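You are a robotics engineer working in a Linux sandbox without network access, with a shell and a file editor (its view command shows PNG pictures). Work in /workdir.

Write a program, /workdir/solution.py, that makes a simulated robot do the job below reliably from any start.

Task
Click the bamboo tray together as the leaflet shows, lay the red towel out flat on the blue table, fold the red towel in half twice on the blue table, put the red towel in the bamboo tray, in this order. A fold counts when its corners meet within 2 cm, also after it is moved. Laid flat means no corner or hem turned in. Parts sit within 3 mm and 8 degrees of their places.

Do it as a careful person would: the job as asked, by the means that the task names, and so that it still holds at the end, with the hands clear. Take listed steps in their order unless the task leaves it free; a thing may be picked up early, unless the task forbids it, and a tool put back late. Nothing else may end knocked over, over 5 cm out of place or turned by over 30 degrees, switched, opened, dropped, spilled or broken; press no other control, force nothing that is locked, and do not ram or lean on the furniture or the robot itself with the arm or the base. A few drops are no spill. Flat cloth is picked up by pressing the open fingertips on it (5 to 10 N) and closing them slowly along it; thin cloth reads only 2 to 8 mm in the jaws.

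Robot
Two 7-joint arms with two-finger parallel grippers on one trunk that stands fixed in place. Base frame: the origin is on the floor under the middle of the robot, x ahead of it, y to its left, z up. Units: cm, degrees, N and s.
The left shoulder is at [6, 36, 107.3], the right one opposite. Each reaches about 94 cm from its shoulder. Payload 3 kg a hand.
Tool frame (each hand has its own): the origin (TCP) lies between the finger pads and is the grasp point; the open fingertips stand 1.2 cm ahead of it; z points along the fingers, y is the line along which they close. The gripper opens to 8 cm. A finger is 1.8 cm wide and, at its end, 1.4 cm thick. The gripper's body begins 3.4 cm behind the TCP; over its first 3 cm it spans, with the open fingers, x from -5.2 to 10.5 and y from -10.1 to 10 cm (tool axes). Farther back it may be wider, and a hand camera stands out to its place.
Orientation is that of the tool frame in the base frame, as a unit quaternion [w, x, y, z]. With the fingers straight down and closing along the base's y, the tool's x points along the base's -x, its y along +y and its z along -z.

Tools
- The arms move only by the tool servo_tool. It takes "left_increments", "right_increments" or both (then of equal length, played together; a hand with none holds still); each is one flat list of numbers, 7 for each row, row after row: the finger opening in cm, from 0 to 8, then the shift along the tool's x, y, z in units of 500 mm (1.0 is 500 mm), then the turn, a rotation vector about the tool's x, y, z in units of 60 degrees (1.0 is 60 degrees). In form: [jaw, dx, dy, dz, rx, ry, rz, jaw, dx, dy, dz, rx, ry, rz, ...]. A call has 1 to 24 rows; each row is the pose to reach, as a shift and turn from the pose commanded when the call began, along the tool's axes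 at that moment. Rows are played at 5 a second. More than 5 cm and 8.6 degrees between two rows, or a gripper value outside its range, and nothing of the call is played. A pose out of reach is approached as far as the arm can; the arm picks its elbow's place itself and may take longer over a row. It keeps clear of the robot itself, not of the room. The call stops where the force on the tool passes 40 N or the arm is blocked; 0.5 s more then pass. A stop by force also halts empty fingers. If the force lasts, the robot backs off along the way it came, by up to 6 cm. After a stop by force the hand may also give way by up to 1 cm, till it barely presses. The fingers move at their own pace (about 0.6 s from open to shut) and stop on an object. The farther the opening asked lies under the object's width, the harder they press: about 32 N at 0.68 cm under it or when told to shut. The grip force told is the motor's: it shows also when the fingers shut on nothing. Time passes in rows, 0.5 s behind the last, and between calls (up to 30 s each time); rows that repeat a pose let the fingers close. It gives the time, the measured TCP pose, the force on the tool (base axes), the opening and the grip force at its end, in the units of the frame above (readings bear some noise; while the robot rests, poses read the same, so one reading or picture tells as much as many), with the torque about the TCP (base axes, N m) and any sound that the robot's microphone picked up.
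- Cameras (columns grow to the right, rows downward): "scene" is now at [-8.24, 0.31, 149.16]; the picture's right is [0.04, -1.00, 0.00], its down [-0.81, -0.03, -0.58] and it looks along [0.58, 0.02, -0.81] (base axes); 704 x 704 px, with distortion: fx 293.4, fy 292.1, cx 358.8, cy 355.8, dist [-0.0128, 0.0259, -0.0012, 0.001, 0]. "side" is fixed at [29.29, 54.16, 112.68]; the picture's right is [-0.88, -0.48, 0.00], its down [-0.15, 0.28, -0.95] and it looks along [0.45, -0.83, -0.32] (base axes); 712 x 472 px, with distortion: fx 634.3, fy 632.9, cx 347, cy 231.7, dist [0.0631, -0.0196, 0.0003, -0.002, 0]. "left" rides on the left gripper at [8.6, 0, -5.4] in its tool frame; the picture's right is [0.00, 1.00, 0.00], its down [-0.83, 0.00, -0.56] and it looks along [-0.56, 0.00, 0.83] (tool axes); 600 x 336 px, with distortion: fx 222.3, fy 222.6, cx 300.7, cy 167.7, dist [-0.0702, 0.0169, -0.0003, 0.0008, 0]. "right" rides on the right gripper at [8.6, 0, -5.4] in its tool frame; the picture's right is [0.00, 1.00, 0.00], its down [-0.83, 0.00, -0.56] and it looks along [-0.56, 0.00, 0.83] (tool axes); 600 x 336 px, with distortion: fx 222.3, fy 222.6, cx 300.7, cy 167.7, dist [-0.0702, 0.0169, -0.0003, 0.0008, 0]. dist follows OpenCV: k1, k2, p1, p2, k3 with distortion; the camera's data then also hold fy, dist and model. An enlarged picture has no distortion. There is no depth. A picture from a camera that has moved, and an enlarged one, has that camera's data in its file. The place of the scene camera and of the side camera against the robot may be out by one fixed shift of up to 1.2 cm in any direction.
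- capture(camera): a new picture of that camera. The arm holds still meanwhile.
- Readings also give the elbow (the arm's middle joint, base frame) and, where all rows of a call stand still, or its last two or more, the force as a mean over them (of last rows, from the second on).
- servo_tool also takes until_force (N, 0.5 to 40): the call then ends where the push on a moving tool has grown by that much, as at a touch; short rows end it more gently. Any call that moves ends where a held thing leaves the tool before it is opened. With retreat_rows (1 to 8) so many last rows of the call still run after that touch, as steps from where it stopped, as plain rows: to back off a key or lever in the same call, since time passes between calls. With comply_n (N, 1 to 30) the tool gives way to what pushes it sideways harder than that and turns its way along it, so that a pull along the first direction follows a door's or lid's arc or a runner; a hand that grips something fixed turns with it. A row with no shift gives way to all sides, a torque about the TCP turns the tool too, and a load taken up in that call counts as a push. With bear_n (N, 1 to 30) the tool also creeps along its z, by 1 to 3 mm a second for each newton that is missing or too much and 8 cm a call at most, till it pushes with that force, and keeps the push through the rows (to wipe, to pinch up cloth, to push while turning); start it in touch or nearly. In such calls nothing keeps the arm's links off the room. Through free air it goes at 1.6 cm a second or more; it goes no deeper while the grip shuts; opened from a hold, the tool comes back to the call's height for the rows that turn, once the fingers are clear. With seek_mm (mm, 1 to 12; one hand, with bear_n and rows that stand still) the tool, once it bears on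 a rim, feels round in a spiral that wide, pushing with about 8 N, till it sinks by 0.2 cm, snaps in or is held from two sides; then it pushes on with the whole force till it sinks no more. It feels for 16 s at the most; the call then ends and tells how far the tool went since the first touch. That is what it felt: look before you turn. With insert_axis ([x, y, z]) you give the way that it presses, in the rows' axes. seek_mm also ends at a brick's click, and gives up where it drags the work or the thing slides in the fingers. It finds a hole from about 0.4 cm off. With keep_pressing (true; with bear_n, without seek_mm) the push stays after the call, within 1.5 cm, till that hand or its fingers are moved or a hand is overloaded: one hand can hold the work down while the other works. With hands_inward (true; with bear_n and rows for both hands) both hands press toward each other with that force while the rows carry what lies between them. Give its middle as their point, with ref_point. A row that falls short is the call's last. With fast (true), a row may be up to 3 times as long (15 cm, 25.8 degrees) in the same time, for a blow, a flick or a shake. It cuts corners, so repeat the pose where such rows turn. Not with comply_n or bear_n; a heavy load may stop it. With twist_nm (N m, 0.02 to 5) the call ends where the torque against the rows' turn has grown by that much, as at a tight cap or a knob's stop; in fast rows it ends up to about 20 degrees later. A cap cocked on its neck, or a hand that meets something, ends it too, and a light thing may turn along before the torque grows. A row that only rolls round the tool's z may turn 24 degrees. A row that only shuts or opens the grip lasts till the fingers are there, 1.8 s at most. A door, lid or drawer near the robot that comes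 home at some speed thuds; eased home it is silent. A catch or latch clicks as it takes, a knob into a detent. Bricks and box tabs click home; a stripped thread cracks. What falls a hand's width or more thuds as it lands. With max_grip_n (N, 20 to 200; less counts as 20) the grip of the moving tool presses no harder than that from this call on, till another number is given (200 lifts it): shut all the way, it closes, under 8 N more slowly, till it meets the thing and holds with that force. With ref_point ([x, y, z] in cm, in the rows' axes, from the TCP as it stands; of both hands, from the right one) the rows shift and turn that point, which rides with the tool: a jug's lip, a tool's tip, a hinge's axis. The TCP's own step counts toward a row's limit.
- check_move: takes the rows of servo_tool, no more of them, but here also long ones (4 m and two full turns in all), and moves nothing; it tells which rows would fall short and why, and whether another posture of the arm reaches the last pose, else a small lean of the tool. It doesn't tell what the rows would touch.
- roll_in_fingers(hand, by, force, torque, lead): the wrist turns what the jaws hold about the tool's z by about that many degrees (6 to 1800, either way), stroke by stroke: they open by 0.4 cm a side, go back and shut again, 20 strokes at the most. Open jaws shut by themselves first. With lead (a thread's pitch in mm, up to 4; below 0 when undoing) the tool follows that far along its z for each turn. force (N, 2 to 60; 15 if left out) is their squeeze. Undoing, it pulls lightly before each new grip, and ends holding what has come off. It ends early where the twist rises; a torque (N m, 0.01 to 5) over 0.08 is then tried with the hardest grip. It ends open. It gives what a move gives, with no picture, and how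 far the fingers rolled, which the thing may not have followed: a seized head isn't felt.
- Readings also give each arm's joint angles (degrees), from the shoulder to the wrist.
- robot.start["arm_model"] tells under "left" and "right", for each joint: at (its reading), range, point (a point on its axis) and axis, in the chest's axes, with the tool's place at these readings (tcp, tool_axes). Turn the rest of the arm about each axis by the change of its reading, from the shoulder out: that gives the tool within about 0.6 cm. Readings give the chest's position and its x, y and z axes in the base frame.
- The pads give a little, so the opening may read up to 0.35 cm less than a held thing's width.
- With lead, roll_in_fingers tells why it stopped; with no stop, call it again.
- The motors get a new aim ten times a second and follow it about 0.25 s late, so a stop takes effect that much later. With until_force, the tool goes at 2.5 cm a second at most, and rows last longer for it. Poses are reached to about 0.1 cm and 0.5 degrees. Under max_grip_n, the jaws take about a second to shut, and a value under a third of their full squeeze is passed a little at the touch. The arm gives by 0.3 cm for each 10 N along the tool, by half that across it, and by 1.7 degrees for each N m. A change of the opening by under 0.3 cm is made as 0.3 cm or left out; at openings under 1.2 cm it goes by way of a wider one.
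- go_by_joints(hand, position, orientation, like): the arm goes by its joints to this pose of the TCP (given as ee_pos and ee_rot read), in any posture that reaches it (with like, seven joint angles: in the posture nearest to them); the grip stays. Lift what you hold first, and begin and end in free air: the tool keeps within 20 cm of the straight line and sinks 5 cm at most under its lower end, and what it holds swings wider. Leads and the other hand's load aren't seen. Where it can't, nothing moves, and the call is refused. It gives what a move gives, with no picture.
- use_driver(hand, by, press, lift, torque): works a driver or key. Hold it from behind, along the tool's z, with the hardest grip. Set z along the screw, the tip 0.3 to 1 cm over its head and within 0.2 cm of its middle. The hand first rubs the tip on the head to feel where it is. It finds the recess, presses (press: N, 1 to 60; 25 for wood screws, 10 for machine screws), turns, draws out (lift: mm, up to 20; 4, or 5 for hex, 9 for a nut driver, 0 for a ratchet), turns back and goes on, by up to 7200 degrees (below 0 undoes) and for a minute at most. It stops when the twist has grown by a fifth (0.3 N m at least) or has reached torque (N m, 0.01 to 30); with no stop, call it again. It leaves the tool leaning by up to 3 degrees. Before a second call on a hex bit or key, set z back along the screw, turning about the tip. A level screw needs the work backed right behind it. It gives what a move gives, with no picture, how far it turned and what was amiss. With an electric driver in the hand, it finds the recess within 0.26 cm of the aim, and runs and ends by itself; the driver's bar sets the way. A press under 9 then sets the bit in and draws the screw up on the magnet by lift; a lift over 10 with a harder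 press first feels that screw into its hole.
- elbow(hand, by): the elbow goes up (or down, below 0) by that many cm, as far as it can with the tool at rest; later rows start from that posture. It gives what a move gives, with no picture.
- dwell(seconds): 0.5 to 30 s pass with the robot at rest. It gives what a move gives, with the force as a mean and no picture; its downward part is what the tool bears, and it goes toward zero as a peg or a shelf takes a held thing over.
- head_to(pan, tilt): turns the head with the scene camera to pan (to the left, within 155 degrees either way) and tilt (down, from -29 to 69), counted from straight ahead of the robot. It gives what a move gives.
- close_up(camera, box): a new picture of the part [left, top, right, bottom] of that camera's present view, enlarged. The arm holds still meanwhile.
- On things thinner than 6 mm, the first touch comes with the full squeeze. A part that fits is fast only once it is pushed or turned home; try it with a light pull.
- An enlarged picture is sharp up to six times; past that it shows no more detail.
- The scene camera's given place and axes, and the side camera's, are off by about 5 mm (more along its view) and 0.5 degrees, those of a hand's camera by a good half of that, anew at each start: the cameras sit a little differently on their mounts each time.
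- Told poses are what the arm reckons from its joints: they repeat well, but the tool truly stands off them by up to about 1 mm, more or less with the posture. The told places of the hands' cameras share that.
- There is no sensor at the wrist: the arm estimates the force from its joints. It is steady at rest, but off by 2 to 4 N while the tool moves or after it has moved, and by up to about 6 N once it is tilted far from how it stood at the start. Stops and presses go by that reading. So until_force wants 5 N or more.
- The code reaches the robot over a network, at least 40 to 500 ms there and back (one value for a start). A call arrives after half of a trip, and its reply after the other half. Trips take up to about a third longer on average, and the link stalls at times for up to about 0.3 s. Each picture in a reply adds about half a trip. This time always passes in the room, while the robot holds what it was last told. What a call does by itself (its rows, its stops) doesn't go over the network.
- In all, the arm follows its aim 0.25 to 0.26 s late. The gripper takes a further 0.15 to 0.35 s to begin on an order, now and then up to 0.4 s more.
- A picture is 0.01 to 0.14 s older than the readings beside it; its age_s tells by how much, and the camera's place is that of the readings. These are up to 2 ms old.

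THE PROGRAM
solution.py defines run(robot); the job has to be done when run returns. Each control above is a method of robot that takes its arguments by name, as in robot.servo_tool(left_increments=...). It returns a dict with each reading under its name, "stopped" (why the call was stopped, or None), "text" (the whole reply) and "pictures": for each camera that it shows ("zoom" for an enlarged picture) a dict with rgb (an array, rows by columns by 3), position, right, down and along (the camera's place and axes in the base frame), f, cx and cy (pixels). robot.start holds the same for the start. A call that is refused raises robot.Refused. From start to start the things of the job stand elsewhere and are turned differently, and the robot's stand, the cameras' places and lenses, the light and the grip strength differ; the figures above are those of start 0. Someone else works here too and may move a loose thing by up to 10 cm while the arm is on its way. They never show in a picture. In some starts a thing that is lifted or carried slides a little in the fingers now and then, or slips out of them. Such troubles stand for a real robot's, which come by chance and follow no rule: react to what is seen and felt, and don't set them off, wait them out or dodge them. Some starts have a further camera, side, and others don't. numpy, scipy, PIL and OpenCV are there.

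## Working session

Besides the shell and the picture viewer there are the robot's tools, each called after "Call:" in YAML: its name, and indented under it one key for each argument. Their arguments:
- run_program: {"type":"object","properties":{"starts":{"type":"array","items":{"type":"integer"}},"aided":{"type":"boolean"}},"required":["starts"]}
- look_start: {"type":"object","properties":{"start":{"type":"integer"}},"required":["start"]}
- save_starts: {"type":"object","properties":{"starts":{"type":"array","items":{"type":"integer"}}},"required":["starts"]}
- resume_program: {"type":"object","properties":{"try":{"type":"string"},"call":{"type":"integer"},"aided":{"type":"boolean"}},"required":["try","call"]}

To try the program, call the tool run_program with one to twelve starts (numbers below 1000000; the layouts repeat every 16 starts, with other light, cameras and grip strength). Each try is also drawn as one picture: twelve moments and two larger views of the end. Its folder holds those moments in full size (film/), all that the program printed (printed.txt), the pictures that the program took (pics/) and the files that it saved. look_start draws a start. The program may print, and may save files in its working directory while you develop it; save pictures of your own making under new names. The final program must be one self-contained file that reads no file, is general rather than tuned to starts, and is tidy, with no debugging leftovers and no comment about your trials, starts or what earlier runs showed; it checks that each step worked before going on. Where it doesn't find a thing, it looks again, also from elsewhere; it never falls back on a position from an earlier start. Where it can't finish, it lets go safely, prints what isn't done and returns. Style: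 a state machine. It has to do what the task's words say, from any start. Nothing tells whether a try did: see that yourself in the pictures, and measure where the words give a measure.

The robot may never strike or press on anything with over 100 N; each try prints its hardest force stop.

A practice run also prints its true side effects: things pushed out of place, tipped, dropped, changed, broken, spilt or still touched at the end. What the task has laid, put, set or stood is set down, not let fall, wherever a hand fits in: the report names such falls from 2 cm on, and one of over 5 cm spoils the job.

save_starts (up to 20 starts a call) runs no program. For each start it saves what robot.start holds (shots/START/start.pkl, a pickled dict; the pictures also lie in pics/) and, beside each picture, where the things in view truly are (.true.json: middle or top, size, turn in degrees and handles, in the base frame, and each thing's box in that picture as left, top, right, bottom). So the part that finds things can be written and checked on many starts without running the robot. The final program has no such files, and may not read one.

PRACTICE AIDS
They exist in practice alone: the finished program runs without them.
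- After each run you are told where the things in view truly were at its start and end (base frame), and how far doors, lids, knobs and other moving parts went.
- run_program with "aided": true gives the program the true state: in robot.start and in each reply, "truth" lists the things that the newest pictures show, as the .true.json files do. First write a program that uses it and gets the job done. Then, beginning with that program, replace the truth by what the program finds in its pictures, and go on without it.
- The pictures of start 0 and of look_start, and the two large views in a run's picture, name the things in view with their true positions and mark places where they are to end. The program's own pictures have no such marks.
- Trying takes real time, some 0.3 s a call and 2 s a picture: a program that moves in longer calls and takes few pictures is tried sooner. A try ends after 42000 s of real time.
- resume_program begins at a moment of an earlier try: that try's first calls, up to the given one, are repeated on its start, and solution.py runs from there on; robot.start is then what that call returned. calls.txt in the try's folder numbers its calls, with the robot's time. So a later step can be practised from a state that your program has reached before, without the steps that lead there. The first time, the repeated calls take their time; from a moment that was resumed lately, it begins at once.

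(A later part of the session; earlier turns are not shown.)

```bash
cd /workdir && cat src/i_towel.py
```

```text
# ---------------------------------------------------------------- the towel

LENGTH, WIDTH = 49.9, 35.4      # of the towel
LOW = TOP + 0.7                 # fingertips just above flat cloth
PINCH = 4.5                     # opening of the fingers for a pinch
MARGIN = 2.6                    # a fold leaves the towel about this far from the table's edge
OVERHANG = 1.9                  # so much cloth beyond the table's edge lets a finger get under it
SCOOP = 45                      # lean of the hands that take cloth at the table's edge
BESIDE = 2.3                    # how far from the ends of that edge they take it
OUTWARD, ALONG = (0, 180), (180, 180)
ACROSS = list(itertools.product((90, 270), repeat=2))
ANY_WAY = [ACROSS[0], ALONG, OUTWARD, (0, 0)]


class Hold(collections.namedtuple("Hold", "middle way span headings lean")):
    """Both hands on the towel: the middle between their fingertips, the bearing and the distance from the
    right hand to the left, their cameras' headings counted from that bearing, and how their wrists lean."""

    def pose(self, hand):
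        return tips_at(self.middle + SIDE[hand] * self.span / 2 * toward(self.way),
                       self.way + self.headings[HANDS.index(hand)], self.lean)

    def poses(self):
        return {hand: self.pose(hand) for hand in HANDS}

    def strain(self):
        return sum(strain(hand, self.pose(hand)) for hand in HANDS)

    def at(self, x=None, y=None, z=None, **changes):
        middle = [old if new is None else new for old, new in zip(self.middle, (x, y, z))]
        return self._replace(middle=np.array(middle), **changes)

    def __repr__(s): return "Hold(%s way %.0f span %.1f %s lean %s)" % (s.middle, s.way, s.span, s.headings, s.lean[:2])  #DEV
    def towards(self, other, count=4):
        """Holds that lead evenly to another one."""
        return [Hold(*(np.add(a, np.subtract(b, a) * k / count) for a, b in zip(self, other)))
                for k in range(1, count + 1)]


def easiest(hold):
    """A hold on the table that leans about the fingers' closing line, no more than the reach asks for."""
    side = toward(hold.way + hold.headings[0])
    return min((hold.at(z=LOW + abs(lean) / 65, lean=lean * side) for lean in (0, 8, -8, 15, -15, 21, -21)),
               key=lambda option: option.strain() + np.linalg.norm(option.lean) / 100)


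class Laundry(Workplace):
    """The states that lay the towel flat, fold it and put it in the tray."""

    towel = None                # its outline at the last look
    folds = 0
    depths = None               # of the folded towel's sides, measured while all of it lay on the table
    tugs = 0                    # how often it was smoothed since it was laid down
    rumpled = ()                # where the fingers last let go of it

    @property
    def middle(self):
        """Where, along the table, both hands reach the towel best."""
        return 0.73 * self.front - 21

    def see_towel(self):
        self.arms.park(jaw=PINCH)
        view = self.eyes.scene((self.front - 8, self.front + 58), (self.middle - 38, self.middle + 58))
        self.towel = Outline(view, self)
        log("  towel", view.n, self.towel.area / LENGTH / WIDTH, self.towel.sides, self.towel.flaws, self.towel.dent)  #DEV
        log("   seen", self.towel.corners[:, :2].ravel(), "true", *true_towel(view))  #DEV
        return self.towel

    def lead(self, *holds, step=3.0, **options):
        """Carry the towel through holds."""
        arrived = self.arms.follow({hand: [hold.pose(hand) for hold in holds] for hand in HANDS}, step, **options)
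        if any(self.arms.jaw[hand] == 0 and self.arms.width(hand) < 0.1 for hand in HANDS):
            raise Trouble("the towel has slipped out of the fingers")
        if not arrived and "until_force" not in options:
            raise Trouble("the hands do not get through with the towel")

    def come_down(self, goals):
        """Lower hands to the cloth, slowly enough to stop at anything in their way."""
        self.arms.follow({hand: [goal] for hand, goal in goals.items()}, step=1.5, until_force=18)
        if any(self.arms.pose(hand)[2, 3] > goal[2, 3] + 1 for hand, goal in goals.items()):
            raise Trouble("the fingers do not get down to the towel")

    def pinch(self, goals, slack=None):
        """Press open fingertips on the cloth, push it together by the slack, and shut them."""
        arms = self.arms
        arms.travel({hand: raised(goal, 7) for hand, goal in goals.items()}, jaw=PINCH)
        waiting = dict(goals)
        for _ in range(3):
            self.come_down(waiting)
            pushed = {hand: shift(*(slack[hand] if slack else ())) @ arms.pose(hand) for hand in waiting}
            arms.play({hand: [(PINCH, arms.pose(hand))] * 3 + [(opening, pushed[hand]) for opening in (PINCH, 2.5, 0, 0)]
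                       for hand in waiting}, bear_n=8)
            if max(map(arms.width, waiting)) > 0.7:
                log("  still open", [arms.width(h) for h in waiting])  #DEV
                arms.play({hand: [(0, arms.pose(hand))] * 4 for hand in waiting}, bear_n=8)
            log("  pinch", [(h, tips(arms.pose(h)), arms.width(h)) for h in waiting])  #DEV
            waiting = {hand: goal for hand, goal in waiting.items() if arms.width(hand) < 0.1}
            if not waiting:
                return
            arms.follow({hand: [raised(goal, 2)] * 5 for hand, goal in waiting.items()}, jaw=PINCH)
        raise Trouble("the towel does not come up in the fingers")

    def let_go(self, hands, way):
        """Open a little and stroke the pinched ridge out along the way the cloth was drawn."""
        self.arms.grip(hands, 1.6)
        self.arms.follow({hand: [shift(*(4 * way + 0.5 * Z)) @ self.arms.pose(hand)] for hand in hands}, step=1.5)
        self.arms.rise(hands, 12)

    def tug(self, hold, goal):
        """Press the fingertips on the cloth and slide it along with them."""
        arms = self.arms
        arms.travel(hold.at(z=TOP + 6).poses(), jaw=1.3)
        self.come_down(hold.at(z=hold.middle[2] - 0.25).poses())
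        steps = int(np.clip(max(apart(hold.pose(hand), goal.pose(hand)) @ [0.7, 0.15] for hand in HANDS) + 3, 4, 18))
        holds = [hold] * 5 + hold.towards(goal, steps) + [goal]
        arms.play({hand: [(1.3, raised(step.pose(hand), arms.pose(hand)[2, 3] - hold.pose(hand)[2, 3])) for step in holds]
                   for hand in HANDS}, bear_n=V.press)
        log("  tugged", [(tips(arms.pose(h)), arms.force(h)) for h in HANDS])  #DEV
        arms.rise(HANDS, 8)

    def draw_towel_aside(self):
        """Draw the towel to the left by its left edge, to bare what lies under it."""
        cloth = self.see_towel().cloth
        strip = cloth[(np.abs(cloth[:, 0] - np.median(cloth[:, 0])) < 3) & on_table(self.table, cloth, 1)]
        if strip[:, 1].min() > self.table[1, 3] + 20 or strip[:, 1].max() > self.table[1, 3] + 62:
            raise Trouble(f"the {self.kind} is not in sight")
        goal = tips_at((strip[:, 0].mean(), strip[:, 1].max() - 3.5, LOW), 180)
        self.pinch({"left": goal})
        self.arms.move("left", raised(goal, 0.6), shift(0, 11, 0.6) @ goal, shift(0, 12, 0) @ goal, step=2.5)
        self.let_go(["left"], Y)
        return self.find_parts

    def bring_tray(self, y):
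        """Slide the tray near the table's front, lengthwise, unless it stands there; tells whether it did."""
        self.arms.park()
        self.follow_tray()
        goal = shift(self.front + 14.5, y, TOP) @ turn(Z, wrap(90, bearing(self.tray[:3, 0]), 180))
        there = np.all(apart(self.tray, goal) < [2, 4])
        log("  tray", spot(self.tray), bearing(self.tray[:3, 0]), "goal", spot(goal), there)  #DEV
        if not there:
            self.slide_tray(goal)
        return there

    def clear_table(self):
        """Move the tray to the right, out of the towel's way."""
        self.bring_tray(max(self.table[1, 3] - TABLE_SIZE[1] / 2 + 18, self.middle - 50))
        V.begin(self)  #DEV
        return self.judge_towel

    def lies_open(self):
        """Whether all four corners show, with no more than wrinkles between them."""
        towel = self.towel
        sides = np.roll(towel.sides, towel.first) - [LENGTH, WIDTH] * 2
        seen = self.bare(towel.corners, 1.5)
        return (np.all((sides < 2.5) & (sides > -6)) and towel.flaws[seen].max(initial=0) < 6.5
                and towel.area > 0.87 * LENGTH * WIDTH)

    def lies_folded(self):
        """Whether the outline is that of the folds made so far."""
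        size = np.array([LENGTH / 2, WIDTH / self.folds])
        return np.all(np.abs(self.towel.sides - np.tile(size, 2)) < 3) and 0.85 < self.towel.area / size.prod() < 1.2

    def front_edge(self):
        """Both ends of the folded towel's front edge; once over the table's edge, they are reckoned from the back."""
        front, back = (np.array([self.towel.square_corner(k) for k in corners]) for corners in ((0, 1), (3, 2)))
        if self.depths is None:
            self.depths = back[:, 0] - front[:, 0]
        elif front[:, 0].min() < self.front + 0.5:
            front[:, 0] = back[:, 0] - self.depths
        return front

    def judge_towel(self):
        """Go on from how the towel lies."""
        self.see_towel()
        if self.folds and self.lies_folded():
            log("  front edge", *self.front_edge(), "depth", self.depths, "front", self.front)  #DEV
            if any(abs(self.front - OVERHANG - end[0]) > 0.7 for end in self.front_edge()):
                return self.draw_to_edge
            return self.fold_again if self.folds == 1 else self.stow
        self.folds = 0
        if not self.lies_open():
            return self.spread
        if not self.bare(self.towel.rim, 0.6).all() or self.effort(self.crease_hold()) > 2.5:
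            return self.drag
        slack = max(slack for slack, _ in self.lines())
        log("  slack", np.array([slack for slack, _ in self.lines()]), self.tugs)  #DEV
        if slack < 0.7 + 0.1 * self.tugs and self.towel.dent < 1.8:
            return self.fold
        return self.smooth if self.tugs < 5 else self.spread

    def effort(self, hold):
        """Zero for a hold that the arms reach with ease and with room round the hands."""
        room = min(gap(hand_shape(PINCH), pose, self.obstacles()) for pose in hold.poses().values())
        return 4 * hold.strain() + 4 * max(0, 1.5 - room) + (abs(hold.way - 90) / 105) ** 6

    def holds_at(self, points, choices):
        """The ways to share two points of the cloth between the hands, each with its cost."""
        usable = self.towel.cloth[self.bare(self.towel.cloth, 3)]
        if not len(usable):
            raise Trouble("the towel does not lie on the table")
        near = [point if self.bare(point, 1.5) else usable[np.linalg.norm(usable - point, axis=1).argmin()]
                for point in points]
        for (left, right), headings in itertools.product((near, near[::-1]), choices):
            hold = easiest(Hold((left + right) / 2, wrap(bearing(left - right), 90), np.linalg.norm(left - right),
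                                headings, 0 * X))
            turned = sum(abs(wrap(hold.way + heading - 180)) for heading in headings) / 360
            yield self.effort(hold) + turned + np.linalg.norm(np.subtract(near, points)) / 2, hold

    def cheapest(self, options):
        """Of options (cost, holds in turn, ...), the cheapest whose holds the arms can reach; None if none is."""
        for option in sorted(options, key=lambda item: item[0])[:8]:
            cost, holds = option[:2]
            paths = {hand: self.arms.route(hand, raised(holds[0].pose(hand), 7), TOP + 16) + [hold.pose(hand) for hold in holds]
                     for hand in HANDS}
            log("   option", cost, holds[0])  #DEV
            if self.arms.can_follow(paths):
                return option

    def corner_points(self, side, along, across):
        """Points just inside both corners of a side."""
        a, b = self.towel.corners[[side, (side + 1) % 4]]
        edge = unit(b - a)
        return [a + along * edge + across * np.cross(Z, edge), b - along * edge + across * np.cross(Z, edge)]

    def lines(self):
        """Lines along and across the open towel: how much is lost in wrinkles, and two points near the ends."""
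        towel = self.towel
        for k, size in enumerate((LENGTH, WIDTH)):
            a, b, c, d = np.roll(towel.corners, -towel.first - k, 0)
            for share in (2.5 / (LENGTH + WIDTH - size), 0.5, 1 - 2.5 / (LENGTH + WIDTH - size)):
                start, way = a + (d - a) * share, unit(b + (c - b) * share - a - (d - a) * share)
                along = (towel.cloth - start)[np.abs((towel.cloth - start) @ np.cross(Z, way)) < 0.6] @ way
                yield size - np.ptp(along), [start + (along.min() + 2.2) * way, start + (along.max() - 2.2) * way]

    def smooth(self):
        """Pull the wrinkles out of the line that has most of them."""
        option = self.cheapest([(cost - 2 * slack, [hold, hold.at(span=hold.span + slack + 0.8)])
                                for slack, points in self.lines() if slack > 0.4
                                for cost, hold in self.holds_at(points, ANY_WAY)])
        if option is None:
            return self.spread
        self.tugs += 1
        self.tug(*option[1])
        return self.judge_towel

    def drag(self):
        """Draw the open towel, by the side that leads, toward where it is folded."""
        towel, target = self.towel, np.array([self.front + 20.5, self.middle + 6, TOP])
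        middle, edges = towel.corners.mean(0), np.roll(towel.corners, -1, 0) - towel.corners
        side = np.argmin(np.cross(Z, edges / towel.sides[:, None]) @ (target - middle))
        swing = wrap(90 - bearing(edges[towel.first] - edges[towel.first + 2]), 0, 180)
        options = []
        for cost, hold in self.holds_at(self.corner_points(side, 2.5, 2.2), ANY_WAY):
            goal = hold.at(*carry(shift(*target) @ turn(Z, swing), hold.middle - middle), way=hold.way + swing)
            goal = easiest(goal.at(span=hold.span + 0.5))
            options.append((cost + self.effort(goal), [hold, goal]))
        option = self.cheapest(options)
        if option is None:
            return self.spread
        self.tug(*option[1])
        return self.judge_towel

    def aloft(self, hold):
        return hold.at(self.front + 20, self.middle + 5, TOP + 37, way=90, lean=-15 * X)

    def corner_hold(self):
        """The best hold for lifting the towel: a long side, within reach, whose corners lie clean."""
        towel, options = self.towel, []
        flaws = np.minimum(towel.flaws, 15) / 10 + [
            2.5 * any(np.linalg.norm(corner - point) < 9 for point in self.rumpled) for corner in towel.corners]
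        for side, length in enumerate(towel.sides):
            ends = [side, (side + 1) % 4]
            merit = (length + 8 * abs(unit(np.diff(towel.corners[ends], axis=0)[0])[0])) / 3 - flaws[ends].sum()
            for cost, hold in self.holds_at(self.corner_points(side, 3.2, 1.2), ACROSS):
                wide = hold.at(span=max(hold.span, 28))
                holds = [wide, *wide.at(z=TOP + 12).towards(self.aloft(wide))]
                options.append((cost - merit + sum(step.strain() for step in holds), holds, hold))
        return (self.cheapest(options) or min(options, key=lambda item: item[0]))[2]

    def take_corners(self, hold):
        """Pinch two corners; where they lie too close for both hands, one is drawn away first."""
        if hold.span > 27:
            self.pinch(hold.poses(), {hand: -SIDE[hand] * PINCH / 2 * toward(hold.way) for hand in HANDS})
            return hold.at(span=hold.span - PINCH)
        first, second = sorted(HANDS, key=lambda hand: hold.pose(hand)[0, 3])
        wide = hold.at(*(hold.middle + SIDE[first] * (28 - hold.span) / 2 * toward(hold.way)), span=28)
        self.pinch({first: hold.pose(first)})
        self.arms.move(first, raised(hold.pose(first), 3), raised(wide.pose(first), 3), step=2.5)
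        self.pinch({second: hold.pose(second)})
        return wide

    def spread(self):
        """Lift the towel by two corners, draw them apart, and lay it down with the held edge leading."""
        arms, x = self.arms, self.front
        if self.towel.area < 0.4 * LENGTH * WIDTH:
            arms.travel({"left": looking_at(self.towel.cloth.mean(0), 38, 180, 22)})
            self.towel = Outline(self.eyes.hand("left"), self, TOP + 0.8)
            log("  from above", self.towel.corners[:, :2].ravel(), self.towel.flaws)  #DEV
            arms.park()
        hold = self.corner_hold()
        facing_robot = (hold.middle - self.towel.cloth.mean(0)) @ toward(hold.way + 90) > 0
        log("  hold", hold, "AB"[int(not facing_robot)])  #DEV
        hold = self.take_corners(hold)
        hold = hold.at(z=TOP + 12, span=hold.span - 1)
        high = self.aloft(hold)
        self.lead(hold, *hold.towards(high))
        self.lead(high.at(span=LENGTH - 3), step=0.3, until_force=5)
        high = high.at(span=np.linalg.norm(tips(arms.pose("left")) - tips(arms.pose("right"))) - V.ease)
        log("  stretched", high.span, arms.width("left"), arms.width("right"), arms.force("left"), arms.force("right"))  #DEV
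        if facing_robot:
            far = high.at(x + 42, z=TOP + 35, lean=-42 * X)
            low = high.at(x + 5, z=LOW + 0.6, lean=0 * X)
            self.lead(high, far.at(z=TOP + 37), far, rest=4)
            self.lead(*far.towards(low), step=2.5)
        else:
            near = high.at(x - 5, lean=0 * X)
            low = high.at(x + 36.5, z=LOW + 0.9, lean=-18 * X)
            self.lead(high, near, rest=4)
            self.lead(near.at(z=TOP + 26), near.at(x + 8, z=TOP + 20), low.at(x + 30, z=TOP + 8), low, step=2.5)
        low = low.at(z=low.middle[2] - 0.6)
        self.lead(low)
        V.peek(self, "left")  #DEV
        self.rumpled, self.tugs = [tips(pose) for pose in low.poses().values()], 0
        arms.grip(HANDS, 3.0)
        self.lead(low.at(span=low.span + 8), low.at(span=low.span + 8, z=TOP + 12), step=1.5)
        return self.judge_towel

    def crease_hold(self):
        """The hold at both ends of the flat towel's short middle line."""
        towel, first = self.towel, self.towel.first
        ends = [(towel.corners[k] + towel.corners[(k + 1) % 4]) / 2 for k in (first, first + 2)]
        right, left = sorted(ends, key=lambda end: end @ toward(20))
        middle, way = (left + right) / 2, unit(left - right)
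        along = (towel.cloth - middle)[np.abs((towel.cloth - middle) @ np.cross(Z, way)) < 1] @ way
        middle += (along.min() + along.max()) / 2 * way + (LOW + 0.25 - TOP) * Z
        return Hold(middle, bearing(way), np.ptp(along) - 5, ALONG, -19 * way)

    def fold(self):
        """Lift the towel by its short middle line till both halves hang, and lay them down sideways."""
        hold = self.crease_hold()
        bow = (hold.middle - self.towel.corners.mean(0)) @ toward(hold.way)
        log("  crease", hold, "bow", bow)  #DEV
        self.pinch(hold.poses())
        hold = hold.at(z=TOP + 26.5)
        high = hold.at(self.front + MARGIN + WIDTH / 2 + max(bow, 0) / 2, self.middle + 19, way=0, lean=-16 * X - 14 * Y)
        low = high.at(y=self.middle - 10.5, z=LOW + 0.25, lean=-21 * X + 7 * Y)
        self.lead(hold)
        self.lead(*hold.towards(high))
        self.lead(*high.towards(low), low.at(y=self.middle - 12.5))
        self.let_go(HANDS, -Y)
        self.folds, self.depths = 1, None
        return self.judge_towel

    def draw_to_edge(self):
        """Slide the folded towel till its front edge stands out over the table's."""
        left, right = self.front_edge()
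        way, middle = bearing(left - right), (left + right) / 2
        inset = 4.6 if middle[0] > self.front - OVERHANG else self.depths.mean() - 4.6
        hold = easiest(Hold(middle + inset * toward(way - 90), way, np.linalg.norm(left - right) - 5, OUTWARD, 0 * X))
        self.tug(hold, hold.at(self.front - OVERHANG + inset, way=90))
        return self.judge_towel

    def scoop(self):
        """Get a finger of each hand under the cloth that overhangs the table, and shut the other down on it."""
        arms, (left, right), wide = self.arms, self.front_edge(), 6.5

        def under(x, z, opening=wide):
            lower = np.array([self.front + x, (left + right)[1] / 2, TOP + z])
            return Hold(lower + turn(Y, -SCOOP)[:3, 0] * opening / 2, 90, (left - right)[1] - 2 * BESIDE, OUTWARD, -SCOOP * X)

        arms.travel(under(-4, 14).at(lean=0 * X).poses(), jaw=wide)
        arms.follow({hand: [pose] for hand, pose in under(-4, 10).poses().items()})
        for hand, like in zip(HANDS, ([25, 0, 12, 160, -120, 30, 63], [8, 20, 40, 140, -103, 45, 46])):
            log("  posture", hand, np.round(arms.reading[hand + "_joint angles"]), apart(arms.pose(hand), under(-4, 10).pose(hand)))  #DEV
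            if V.like: arms.repose(hand, under(-4, 10).pose(hand), like)
        self.lead(under(-4, -3.5), under(-0.6, -3.5), under(-0.45, 0.1), under(0.1, 0.6), step=1.5)
        openings = [*np.arange(wide - 0.8, 1.25, -0.8), 0, 0, 0]
        arms.play({hand: [(now, under(0.1, 0.6, before).pose(hand)) for before, now in zip([wide] + openings, openings)]
                   for hand in HANDS})
        log("  clamped", [(arms.width(h), arms.force(h)) for h in HANDS], tips(arms.pose("left")))  #DEV
        V.peek(self, "left")  #DEV
        hold = under(0, 5, 0)
        self.lead(hold)
        return hold

    def withdraw(self, hold):
        """Raise the open hands from the table's edge and set them upright."""
        self.lead(hold.at(z=TOP + 10), hold.at(self.front + 10, z=TOP + 18, lean=0 * X), step=4)

    def fold_again(self):
        """Lift the towel by its front edge, lay it down with the back edge in front, and fold the one onto the other."""
        x = self.front
        taken = x + 0.1 - self.front_edge()[0][0]
        free = WIDTH - taken
        hold = self.scoop()
        up = hold.at(x - 4.5, z=TOP + free + 2.5, lean=0 * X)
        self.lead(up.at(x + 3, lean=-10 * X))
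        self.lead(up, step=1.5, rest=3)
        out = hold.at(x + MARGIN + free - V.loss, z=TOP + 14, lean=-10 * X)
        self.lead(up.at(z=TOP + free - 5), up.at(x + 6, z=TOP + free - 8), out, step=2.5)
        for _ in range(3):
            view = self.eyes.scene((x - 8, x + 30), (out.middle[1] - 22, out.middle[1] + 22))
            left, right = map(Outline(view, self).square_corner, (0, 1))
            log("  out", view.n, taken, tips(self.arms.pose("left")), "tail", left, right, *true_towel(view))  #DEV
            short = x + MARGIN - min(left[0], right[0])
            if short < 1.6:
                break
            out = out.at(out.middle[0] + short)
            self.lead(out, step=1.5)
        way = bearing(left - right)
        if abs(way - 90) > 12 or abs(short) > 4 or abs(np.linalg.norm(left - right) - LENGTH / 2) > 3:
            raise Trouble("the towel does not trail straight from the hands")
        edge, back = left - (hold.span / 2 + BESIDE - 0.45) * toward(way), toward(way - 90)

        def over(along, z, lean):
            return hold.at(*(edge + along * back + z * Z), way=way, lean=-lean * back)

        end = taken + V.back
        self.lead(over(WIDTH / 2, 14.5, 18), over(end + 3, 4.8, 38), over(end, 1.9, 38), step=2.5)
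        V.peek(self, "left")  #DEV
        self.arms.grip(HANDS, 1.3)
        self.lead(over(end - 4, 4.5, 38), step=1.5)
        self.withdraw(over(end - 4, 4.5, 38))
        self.folds, self.depths = 2, None
        return self.judge_towel

    def stow(self):
        """Bring the tray up, take the folded towel by its open edges and lay it in."""
        if not self.bring_tray(np.mean(self.front_edge(), 0)[1] - 32.5):
            return self.judge_towel
        hold, (x, y, _) = self.scoop(), spot(self.tray)
        high = hold.at(self.front + 4, z=TOP + 25, lean=-15 * X)
        way = wrap(bearing(self.tray[:3, 0]), 90, 180)

        def over(along, z):
            return high.at(*(np.array([x, y, TOP + z]) + along * toward(way - 90)), way=way)

        self.lead(high, over(8.5, 25), rest=4)
        self.lead(over(8.5, 17.5), over(-5.2, 3.3), step=2)
        V.peek(self, "left")  #DEV
        self.arms.grip(HANDS, 1.6)
        self.lead(over(-7.6, 3.6), over(-8.2, 14), step=1.5)
        self.see_towel()
        V.finish(self)  #DEV
        return None

    def put_towel_down(self):
        """Lower cloth that a hand still holds onto the table, and let go of it."""
        arms = self.arms
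        holding = [hand for hand in HANDS if arms.jaw[hand] == 0 and arms.width(hand) >= 0.1]
        arms.follow({hand: [raised(arms.pose(hand), 6)] for hand in HANDS}, step=3)
        if holding:
            now = np.mean([tips(arms.pose(hand)) for hand in holding], 0)
            for goal in ([self.front + 24, self.middle + 8, max(now[2], TOP + 26)], [self.front + 12, self.middle + 8, TOP + 3]):
                paths = {hand: [motion(np.r_[tips(pose) + goal - now, -slant(pose)]) @ shift(*-tips(pose)) @ pose]
                         for hand in holding for pose in [arms.pose(hand)]}
                arms.follow(paths, step=3)
                now = np.array(goal)
            arms.grip(holding, PINCH)
            arms.rise(holding, 12)
```

```bash
cd /workdir && cat src/e_arms.py src/f_eyes.py src/g_place.py src/z_job.py
```

```text
# ---------------------------------------------------------------- arms

def hand_at(point, heading, lean=0.0):
    """Fingers down, the camera on the side of the heading; with lean the wrist moves to that side."""
    return shift(*point) @ turn(Z, heading) @ turn(X, 180) @ turn(Y, -lean)


def tips_at(point, heading, lean=np.zeros(3)):
    """The fingertips at a point; lean is a level vector, in degrees, along which the wrist leans over."""
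    return motion(np.r_[point, np.cross(Z, lean)]) @ hand_at(TIP * Z, heading)


def tips(pose):
    return carry(pose, TIP * Z)


def raised(pose, height):
    return shift(0, 0, height) @ pose


def shoulder(hand):
    return np.array([6.0, 36.0 * SIDE[hand], 107.3])


def slant(pose):
    """The rotation vector that tips a tool from straight down to its direction."""
    axis = np.cross(-Z, pose[:3, 2])
    return unit(axis + 1e-9 * X) * np.degrees(np.arccos(np.clip(-pose[2, 2], -1, 1)))


def winding(hand, pose):
    """How far the wrist is wound outward from the camera facing its shoulder; about -120 to 210 is in reach."""
    upright = motion(np.r_[0, 0, 0, -slant(pose)]) @ pose
    return wrap(-SIDE[hand] * (bearing(upright[:3, 0]) - bearing(shoulder(hand) - spot(pose))), 45)


def strain(hand, pose):
    """Zero for a pose that the arm reaches with ease, about 1 at its limits."""
    stretch = np.linalg.norm(carry(pose, -21 * Z) - shoulder(hand))
    return (max(0, stretch - 72, 31 - stretch) / 5) ** 2 + max(0, (abs(winding(hand, pose) - 45) - 120) / 35) ** 2


def fingers(opening):
    inner = opening / 2
    return [Prism([(-1.05, side * y, z) for y, z in ((inner, TIP), (inner + 1.4, TIP), (inner + 2.6, -3.4), (inner, -3.4))],
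                  2.1 * X) for side in (1, -1)]


def hand_shape(opening):
    return Shape([box((-5.2, 5.2), (-10.1, 10.1), (-10, -3.4)), box((5, 10.5), (-2.5, 2.5), (-10, -3.4)),
                  box((-5.5, 5.5), (-5.5, 5.5), (-28, -10)), *fingers(opening)], pitch=0.8)


def gap(shape, pose, others):
    """The least distance from a shape to other things (shape, pose); below zero where they overlap."""
    least = np.inf
    for other, other_pose in others:
        between = inverse(other_pose) @ pose
        least = min(least, other.distance(carry(between, shape.points)).min(),
                    shape.distance(carry(inverse(between), other.points)).min())
    return least


class Arms:
    """Moves the hands through poses of the base frame."""

    def __init__(self, robot):
        self.robot, self.reading = robot, robot.start
        self.jaw = dict.fromkeys(HANDS, 8.0)
        self.clicks = 0             # how often something was heard to click home

    def pose(self, hand):
        pose = shift(*self.reading[hand + "_ee_pos"])
        pose[:3, :3] = Rotation.from_quat(np.roll(self.reading[hand + "_ee_rot"], -1)).as_matrix()
        return pose

    def width(self, hand):
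        return self.reading[hand + "_gripper_width"]

    def force(self, hand):
        return np.array(self.reading[hand + "_wrist_force"])

    def increments(self, plan):
        return {hand + "_increments": [float(value) for jaw, pose in rows
                                       for value in (jaw, *difference(self.pose(hand), pose) / np.repeat([50, 60], 3))]
                for hand, rows in plan.items()}

    def play(self, plan, **options):
        """One call of rows (opening, pose) for each hand in the plan; tells whether it ran to its end."""
        self.reading = self.robot.servo_tool(**self.increments(plan), **options)
        self.jaw.update({hand: rows[-1][0] for hand, rows in plan.items()})
        self.clicks += bool(re.search("heard:.*(snap|click)", self.reading["text"]))
        note(self, plan, options)  #DEV
        if "left the tool" in (self.reading["stopped"] or ""):
            raise Trouble("what the hand held has slipped out of it")
        return not self.reading["stopped"]

    def follow(self, paths, step=4.5, jaw=None, rest=0, **options):
        """Lead hands through their lists of poses, all together; tells whether they arrived."""
        self.jaw.update({hand: jaw for hand in paths if jaw is not None})
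        limits = np.array([step, 20.0 if step > 5 else 8.0])
        if step > 5:
            options["fast"] = True
        waypoints = list(zip(*paths.values()))
        while waypoints:
            now, rows = [self.pose(hand) for hand in paths], []
            for goals in waypoints:
                count = max(1, *(int(np.ceil((apart(a, b) / limits).max() - 0.05)) for a, b in zip(now, goals)))
                rows += [[a @ motion(difference(a, b) * (k + 1) / count) for a, b in zip(now, goals)]
                         for k in range(count)]
                now = goals
            rows += rows[-1:] * rest if len(rows) + rest <= 24 else []
            rows, waypoints = rows[:24], rows[24:]
            plan = {hand: [(self.jaw[hand], row[k]) for row in rows] for k, hand in enumerate(paths)}
            if not self.play(plan, **options):
                return False
            slack = [6, 20] if waypoints else [0.8, 3]
            if any(np.any(apart(self.pose(hand), plan[hand][-1][1]) > slack) for hand in paths):
                return False
        return True

    def can_follow(self, paths):
        """Whether the robot reckons that the hands get through their poses; nothing moves."""
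        plan = {hand: [(self.jaw[hand], pose) for pose in poses] for hand, poses in paths.items()}
        try:
            text = self.robot.check_move(**self.increments(plan))["text"]
            if "fall short" in text: log("    check", text[:330])  #DEV
            return "fall short" not in text
        except self.robot.Refused as refusal:
            log("    check refused", refusal)  #DEV
            return False

    def move(self, hand, *poses, **options):
        return self.follow({hand: poses}, **options)

    def rise(self, hands, height, **options):
        return self.follow({hand: [raised(self.pose(hand), height)] for hand in hands}, **options)

    def grip(self, hands, opening, **options):
        self.play({hand: [(opening, self.pose(hand))] for hand in hands}, **options)

    def route(self, hand, goal, height):
        """Poses up to a height, across with the wrist unwinding the way it can, and down to the goal."""
        start = self.pose(hand)
        a, b = (np.r_[spot(pose)[:2], max(height, pose[2, 3]), slant(pose), winding(hand, pose)] for pose in (start, goal))
        poses = []
        for share in np.linspace(0, 1, 4):
            state = a + (b - a) * share
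            heading = bearing(shoulder(hand) - state[:3]) - SIDE[hand] * state[6]
            poses.append(motion(state[:6]) @ hand_at((0, 0, 0), heading))
        return poses + [goal]

    def travel(self, goals, height=TOP + 16, step=9.0, jaw=None):
        """Bring hands to poses in free air, changing an arm's posture if it falls short."""
        if not self.follow({hand: self.route(hand, goal, height) for hand, goal in goals.items()}, step, jaw, rest=1):
            if self.reading["stopped"]:
                raise Trouble("a hand was stopped on its way: " + self.reading["stopped"])
        for hand, goal in goals.items():
            if np.any(apart(self.pose(hand), goal) > [0.8, 3]) and not self.move(hand, goal):
                self.rise([hand], max(0, height + 6 - self.pose(hand)[2, 3]))
                self.repose(hand, raised(goal, max(0, height + 6 - goal[2, 3])))
                if not self.move(hand, goal):
                    raise Trouble(f"the {hand} hand does not reach its goal")

    def repose(self, hand, goal, like=None):
        """Go to a pose by the joints, which frees an arm from an awkward posture."""
        w_last = Rotation.from_matrix(goal[:3, :3]).as_quat()
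        try:
            self.reading = self.robot.go_by_joints(hand=hand, position=spot(goal).tolist(),
                                                   orientation=np.roll(w_last, 1).tolist(), **({"like": like} if like else {}))
            note(self, {}, "joints")  #DEV
        except self.robot.Refused as refusal:
            raise Trouble(f"the {hand} arm finds no posture: {refusal}")

    def park(self, hands=HANDS, jaw=None):
        """Take hands out to the sides, clear of the table and of the scene camera's view."""
        goals = {hand: hand_at((35, 50 * SIDE[hand], 108), 180) for hand in hands}
        away = {hand: goal for hand, goal in goals.items() if np.any(apart(self.pose(hand), goal) > [1, 3])}
        if away:
            self.travel(away, TOP + 22, jaw=jaw)
        for hand, goal in goals.items():
            easy = np.array([27, -42, 0, 155, 0, 67, 26]) * [SIDE[hand], 1, 1, 1, 1, 1, SIDE[hand]]
            if SIDE[hand] * self.reading[hand + "_elbow"][1] < 27 or np.abs(self.reading[hand + "_joint angles"] - easy).max() > 60:
                log("  elbow", hand, self.reading[hand + "_elbow"], self.reading[hand + "_joint angles"])  #DEV
                self.repose(hand, goal, easy.tolist())


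# ---------------------------------------------------------------- cameras

class Eyes:
    """Takes pictures and keeps what is learnt about each camera: its mounting error and the table's tint."""

    def __init__(self, robot, arms):
        self.robot, self.arms = robot, arms
        self.error = {camera: np.zeros(6) for camera in ("scene", *HANDS)}
        self.tint, self.full = {}, dict(robot.start["pictures"])

    def aim_head(self, pan, tilt):
        self.robot.head_to(pan=pan, tilt=tilt)
        self.full["scene"] = self.robot.capture(camera="scene")["pictures"]["scene"]

    def take(self, camera, corners=None):
        height, width = self.full[camera]["rgb"].shape[:2]
        corners = np.clip([0, 0, width, height] if corners is None else corners, 0, [width, height] * 2)
        reply = self.robot.close_up(camera=camera, box=[int(value) for value in corners])
        view = View(reply["pictures"]["zoom"], self.error[camera], self.tint.get(camera))
        self.tint[camera] = view.tint
        keep(self, camera, view, reply)  #DEV
        return view

    def scene(self, x, y):
        """The scene camera's view of a stretch of the table."""
        uv = View(self.full["scene"], self.error["scene"], np.zeros(2)).project(grid(x, y, (TOP, TOP + 6)))
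        return self.take("scene", np.r_[uv.min(0), uv.max(0)])

    def hand(self, hand):
        self.arms.reading = self.robot.dwell(seconds=0.5)
        return self.take(hand, (70, 0, 530, 258))


def looking_at(point, distance, heading, lean):
    """The pose of a hand whose camera has a point in the middle of its picture."""
    pose = hand_at((0, 0, 0), heading, lean)
    return placed(pose, np.asarray(point) - carry(pose, np.array([8.6, 0, -5.4]) + distance * np.array([-0.37, 0, 0.93])))


# ---------------------------------------------------------------- the workplace

# The leaflet's steps: the part and where it sits in the tray's frame.
SITES = [("board", shift(15.4, 0, FLOOR) @ turn(Z, 90)),
         ("block", shift(-15.4, 0, FLOOR) @ turn(Z, 90)),
         ("rail", shift(0, 11.7, RIM)),
         ("rail", shift(0, -11.7, RIM))]
SURE = 1.0                      # score of a thing that is seen well
HALF_TURN = turn(Z, 180)


class Workplace:
    """What is known of the table and the things on it, and the states that find them."""

    def __init__(self, robot):
        self.arms = Arms(robot)
        self.eyes = Eyes(robot, self.arms)
        self.table = self.leaflet = self.tray = None
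        self.seated = []            # indices of the sites that are done
        self.loose = []             # (kind, pose) of the parts on the table, the next one first
        self.held = None            # pose of the held part in the frame of the right tool

    @property
    def front(self):
        return self.table[0, 3]

    def bare(self, points, margin):
        """Which points lie on the table, in front of the leaflet or beside it."""
        local = carry(inverse(self.leaflet), points)
        return on_table(self.table, points, margin) & ((local[..., 0] < -margin) | (np.abs(local[..., 1]) > 23 + margin))

    def seated_parts(self):
        return [(SHAPES[SITES[k][0]], self.tray @ SITES[k][1]) for k in self.seated]

    def surroundings(self, loose):
        return [(BEHIND_LEAFLET, self.leaflet)] + [(SHAPES[kind], pose) for kind, pose in loose]

    def obstacles(self):
        """All that a hand must keep clear of, but for the next part."""
        return self.surroundings(self.loose[1:]) + [(TRAY_WALLS, self.tray)] + self.seated_parts()

    def own_hand(self):
        return Shape(fingers(self.arms.width("right")), pitch=2), self.arms.pose("right")

    def look_round(self):
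        """Find the table, the leaflet and the tray with the scene camera."""
        self.arms.park(jaw=8.0)
        for pan, tilt in ((0, 42), (-12, 46), (8, 38)):
            self.eyes.aim_head(pan, tilt)
            view = self.eyes.scene((26, 118), (-84, 74))
            self.table, table_score = find_table(view)
            self.leaflet, _ = find_leaflet(view, self.table)
            self.tray, tray_score = find_tray(view, self.table)
            log("table", table_score, spot(self.table), "tray", tray_score)  #DEV
            if table_score > 0.5 and tray_score > SURE:
                return self.calibrate
        raise Trouble("the table and the tray are not in sight")

    def tray_in(self, view, hidden_by=()):
        """The tray's pose in a view, near its last one or as far off as someone may have moved it."""
        found = [search(view, TRAY, [self.tray @ turn(Z, yaw) for yaw in np.linspace(-1.5 * reach, 1.5 * reach, count)],
                        cells((-reach, reach + 0.1), (-reach, reach + 0.1), step), view.colour("tray"), step, 1, hidden_by)
                 for reach, count, step in ((2, 5, 0.25), (12, 13, 0.6))]
        pose, score = max(found, key=lambda item: item[1])
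        log("  tray in view", view.n, score, difference(self.tray, pose)[[0, 1, 5]], versus(view, "tray", pose))  #DEV
        if score < SURE:
            raise Trouble("the tray is not where it was")
        return pose

    def follow_tray(self):
        """Check with the scene camera whether the tray still stands where it did."""
        x, y, _ = spot(self.tray)
        pose = self.tray_in(self.eyes.scene((x - 30, x + 30), (y - 30, y + 30)), self.seated_parts())
        if np.any(apart(pose, self.tray) > [0.8, 2]):
            self.tray = pose

    def calibrate(self):
        """Learn the mounting errors of the right hand's camera and the scene camera from the tray."""
        views, middle = [], np.minimum(spot(self.tray), [66, 99, 99])
        for distance, heading, lean, aside in ((40, 180, -10, (0, 4)), (28, 100, -15, (0, 0)),
                                               (28, 260, 10, (0, 0)), (20, 320, 0, (-8, 0))):
            self.arms.travel({"right": looking_at(middle + [*aside, RIM], distance, heading, lean)})
            views.append((self.eyes.hand("right"), [self.own_hand()]))
        self.tray = self.tray_in(*views[0])
        numbers, shares = fit(lambda n: [(view, view.told @ motion(n[:6]), TRAY, slid(self.tray, n[6:]), hidden)
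                                         for view, hidden in views],
                              np.array([0.3, 0.3, 0.5, 0.35, 0.35, 0.35, 1, 1, 2]), (16, 10, 6, 4, 2.5, 1.5))
        log("calibrated", numbers[:6], np.array(shares), versus(views[0][0], "tray", slid(self.tray, numbers[6:])))  #DEV
        if min(shares) < 0.5:
            return self.look_round
        self.eyes.error["right"], self.tray = numbers[:6], slid(self.tray, numbers[6:])
        self.arms.park(["right"])
        view = self.eyes.scene((26, 118), (-84, 74))
        numbers, shares = fit(lambda n: [(view, view.told @ motion(n[:6]), shape, pose, ()) for shape, pose in
                                         ((TRAY, self.tray), (TABLE, slid(self.table, n[6:])))],
                              np.array([0.9, 0.9, 0.9, 0.5, 0.5, 0.5, 2, 2, 0.2]), (9, 6, 4, 2.5, 1.5))
        log("scene", numbers[:6], np.array(shares), spot(slid(self.table, numbers[6:])))  #DEV
        if shares[0] < 0.5:
            return self.look_round
        self.eyes.error["scene"], self.table = numbers[:6], slid(self.table, numbers[6:])
        view.camera = view.told @ motion(numbers[:6])
        self.leaflet, _ = find_leaflet(view, self.table)
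        self.calibrated = True
        return self.carry_on

    def way_is_clear(self, goal):
        way = np.r_[spot(goal)[:2] - spot(self.tray)[:2], wrap(bearing(goal[:3, 0]) - bearing(self.tray[:3, 0]))]
        others = self.surroundings(self.loose)
        least = min(1.5, gap(TRAY, self.tray, others) - 0.1)
        return all(gap(TRAY, slid(self.tray, way * share), others) > least for share in np.linspace(0.1, 1, 10))

    def slide_tray(self, goal):
        """Take the tray by a side (its rail, once that is on) and slide it to a pose."""
        arms = self.arms
        grips = [shift(*spot(SITES[k][1])) @ hand_at((0, 0, 3.0 if k in self.seated else -0.2), heading)
                 for k in (2, 3) for heading in (0, 180)]
        swing = wrap(bearing(goal[:3, 0]) - bearing(self.tray[:3, 0]))
        others = self.surroundings(self.loose)

        def cost(grip):
            wound = abs(winding("right", goal @ grip) - winding("right", self.tray @ grip) - swing) > 120
            return 9 * wound + sum(strain("right", tray @ grip) + max(0, 1 - gap(hand_shape(4), tray @ grip, others))
                                   for tray in (self.tray, goal))

        grip = min(grips, key=cost)
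        arms.travel({"right": raised(self.tray @ grip, 14)}, jaw=4.5)
        self.tray = self.tray_in(self.eyes.hand("right"), [self.own_hand(), *self.seated_parts()])
        arms.move("right", raised(self.tray @ grip, 3))
        if not arms.move("right", self.tray @ grip, step=1.5, until_force=10):
            raise Trouble("the hand does not get down to the tray")
        arms.grip(["right"], 0)
        if abs(arms.width("right") - 1.4) > 0.35:
            raise Trouble("the tray is not in the fingers")
        way = np.r_[spot(goal)[:2] - spot(self.tray)[:2], wrap(bearing(goal[:3, 0]) - bearing(self.tray[:3, 0]))]
        arms.move("right", *(slid(self.tray, way * share) @ grip for share in np.linspace(0.1, 1, 10)), step=2)
        self.tray = slid(self.tray, way)
        arms.grip(["right"], 4.5)
        arms.rise(["right"], 14)
        self.tray = self.tray_in(self.eyes.hand("right"), [self.own_hand(), *self.seated_parts()])


# ---------------------------------------------------------------- the job

ATTEMPTS = 9                    # how often one step is tried


class Job(Assembly, Laundry):
    """The state machine: each state is a method that gives the next state, or None at the end."""

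    calibrated = False

    def carry_on(self):
        """Go on with the first step that is not done yet."""
        if not self.calibrated:
            return self.look_round
        if len(self.seated) < len(SITES):
            return self.find_parts
        return self.clear_table

    def recover(self):
        """Put down what the hands hold and take them out of the way."""
        if len(self.seated) == len(SITES):
            self.put_towel_down()
        else:
            self.put_part_down()
            if self.loose and self.loose[0][0] == self.kind and self.arms.pose("right")[2, 3] < TOP + 30:
                return self.find_again
        self.arms.park(jaw=8.0)
        return self.carry_on

    def give_up(self):
        """Say what is left to do, and leave the work in a safe state."""
        steps = [f"click in the {kind}" for k, (kind, _) in enumerate(SITES) if k not in self.seated]
        steps += ["lay the towel flat", "fold it", "fold it again", "put it in the tray"][self.folds + bool(self.folds):]
        print("Not done: " + ", ".join(steps) + ".")
        try:
            self.recover()
            self.arms.park()
        except (Trouble, self.arms.robot.Refused) as trouble:
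            print(f"The hands could not be taken clear: {trouble}")

    def work(self):
        state, visits = self.carry_on, collections.Counter()
        while state:
            key = state.__name__, len(self.seated)
            visits[key] += state not in (self.carry_on, self.judge_towel, self.smooth)
            if state not in (self.carry_on, self.judge_towel): log("==", *key)  #DEV
            if V.over(self): return  #DEV
            if visits[key] > ATTEMPTS:
                return self.give_up()
            try:
                state = state()
            except (Trouble, self.arms.robot.Refused) as trouble:
                print(f"{state.__name__}: {trouble}")
                log("TROUBLE", trouble)  #DEV
                state = self.recover


def run(robot):
    Job(robot).work()
```

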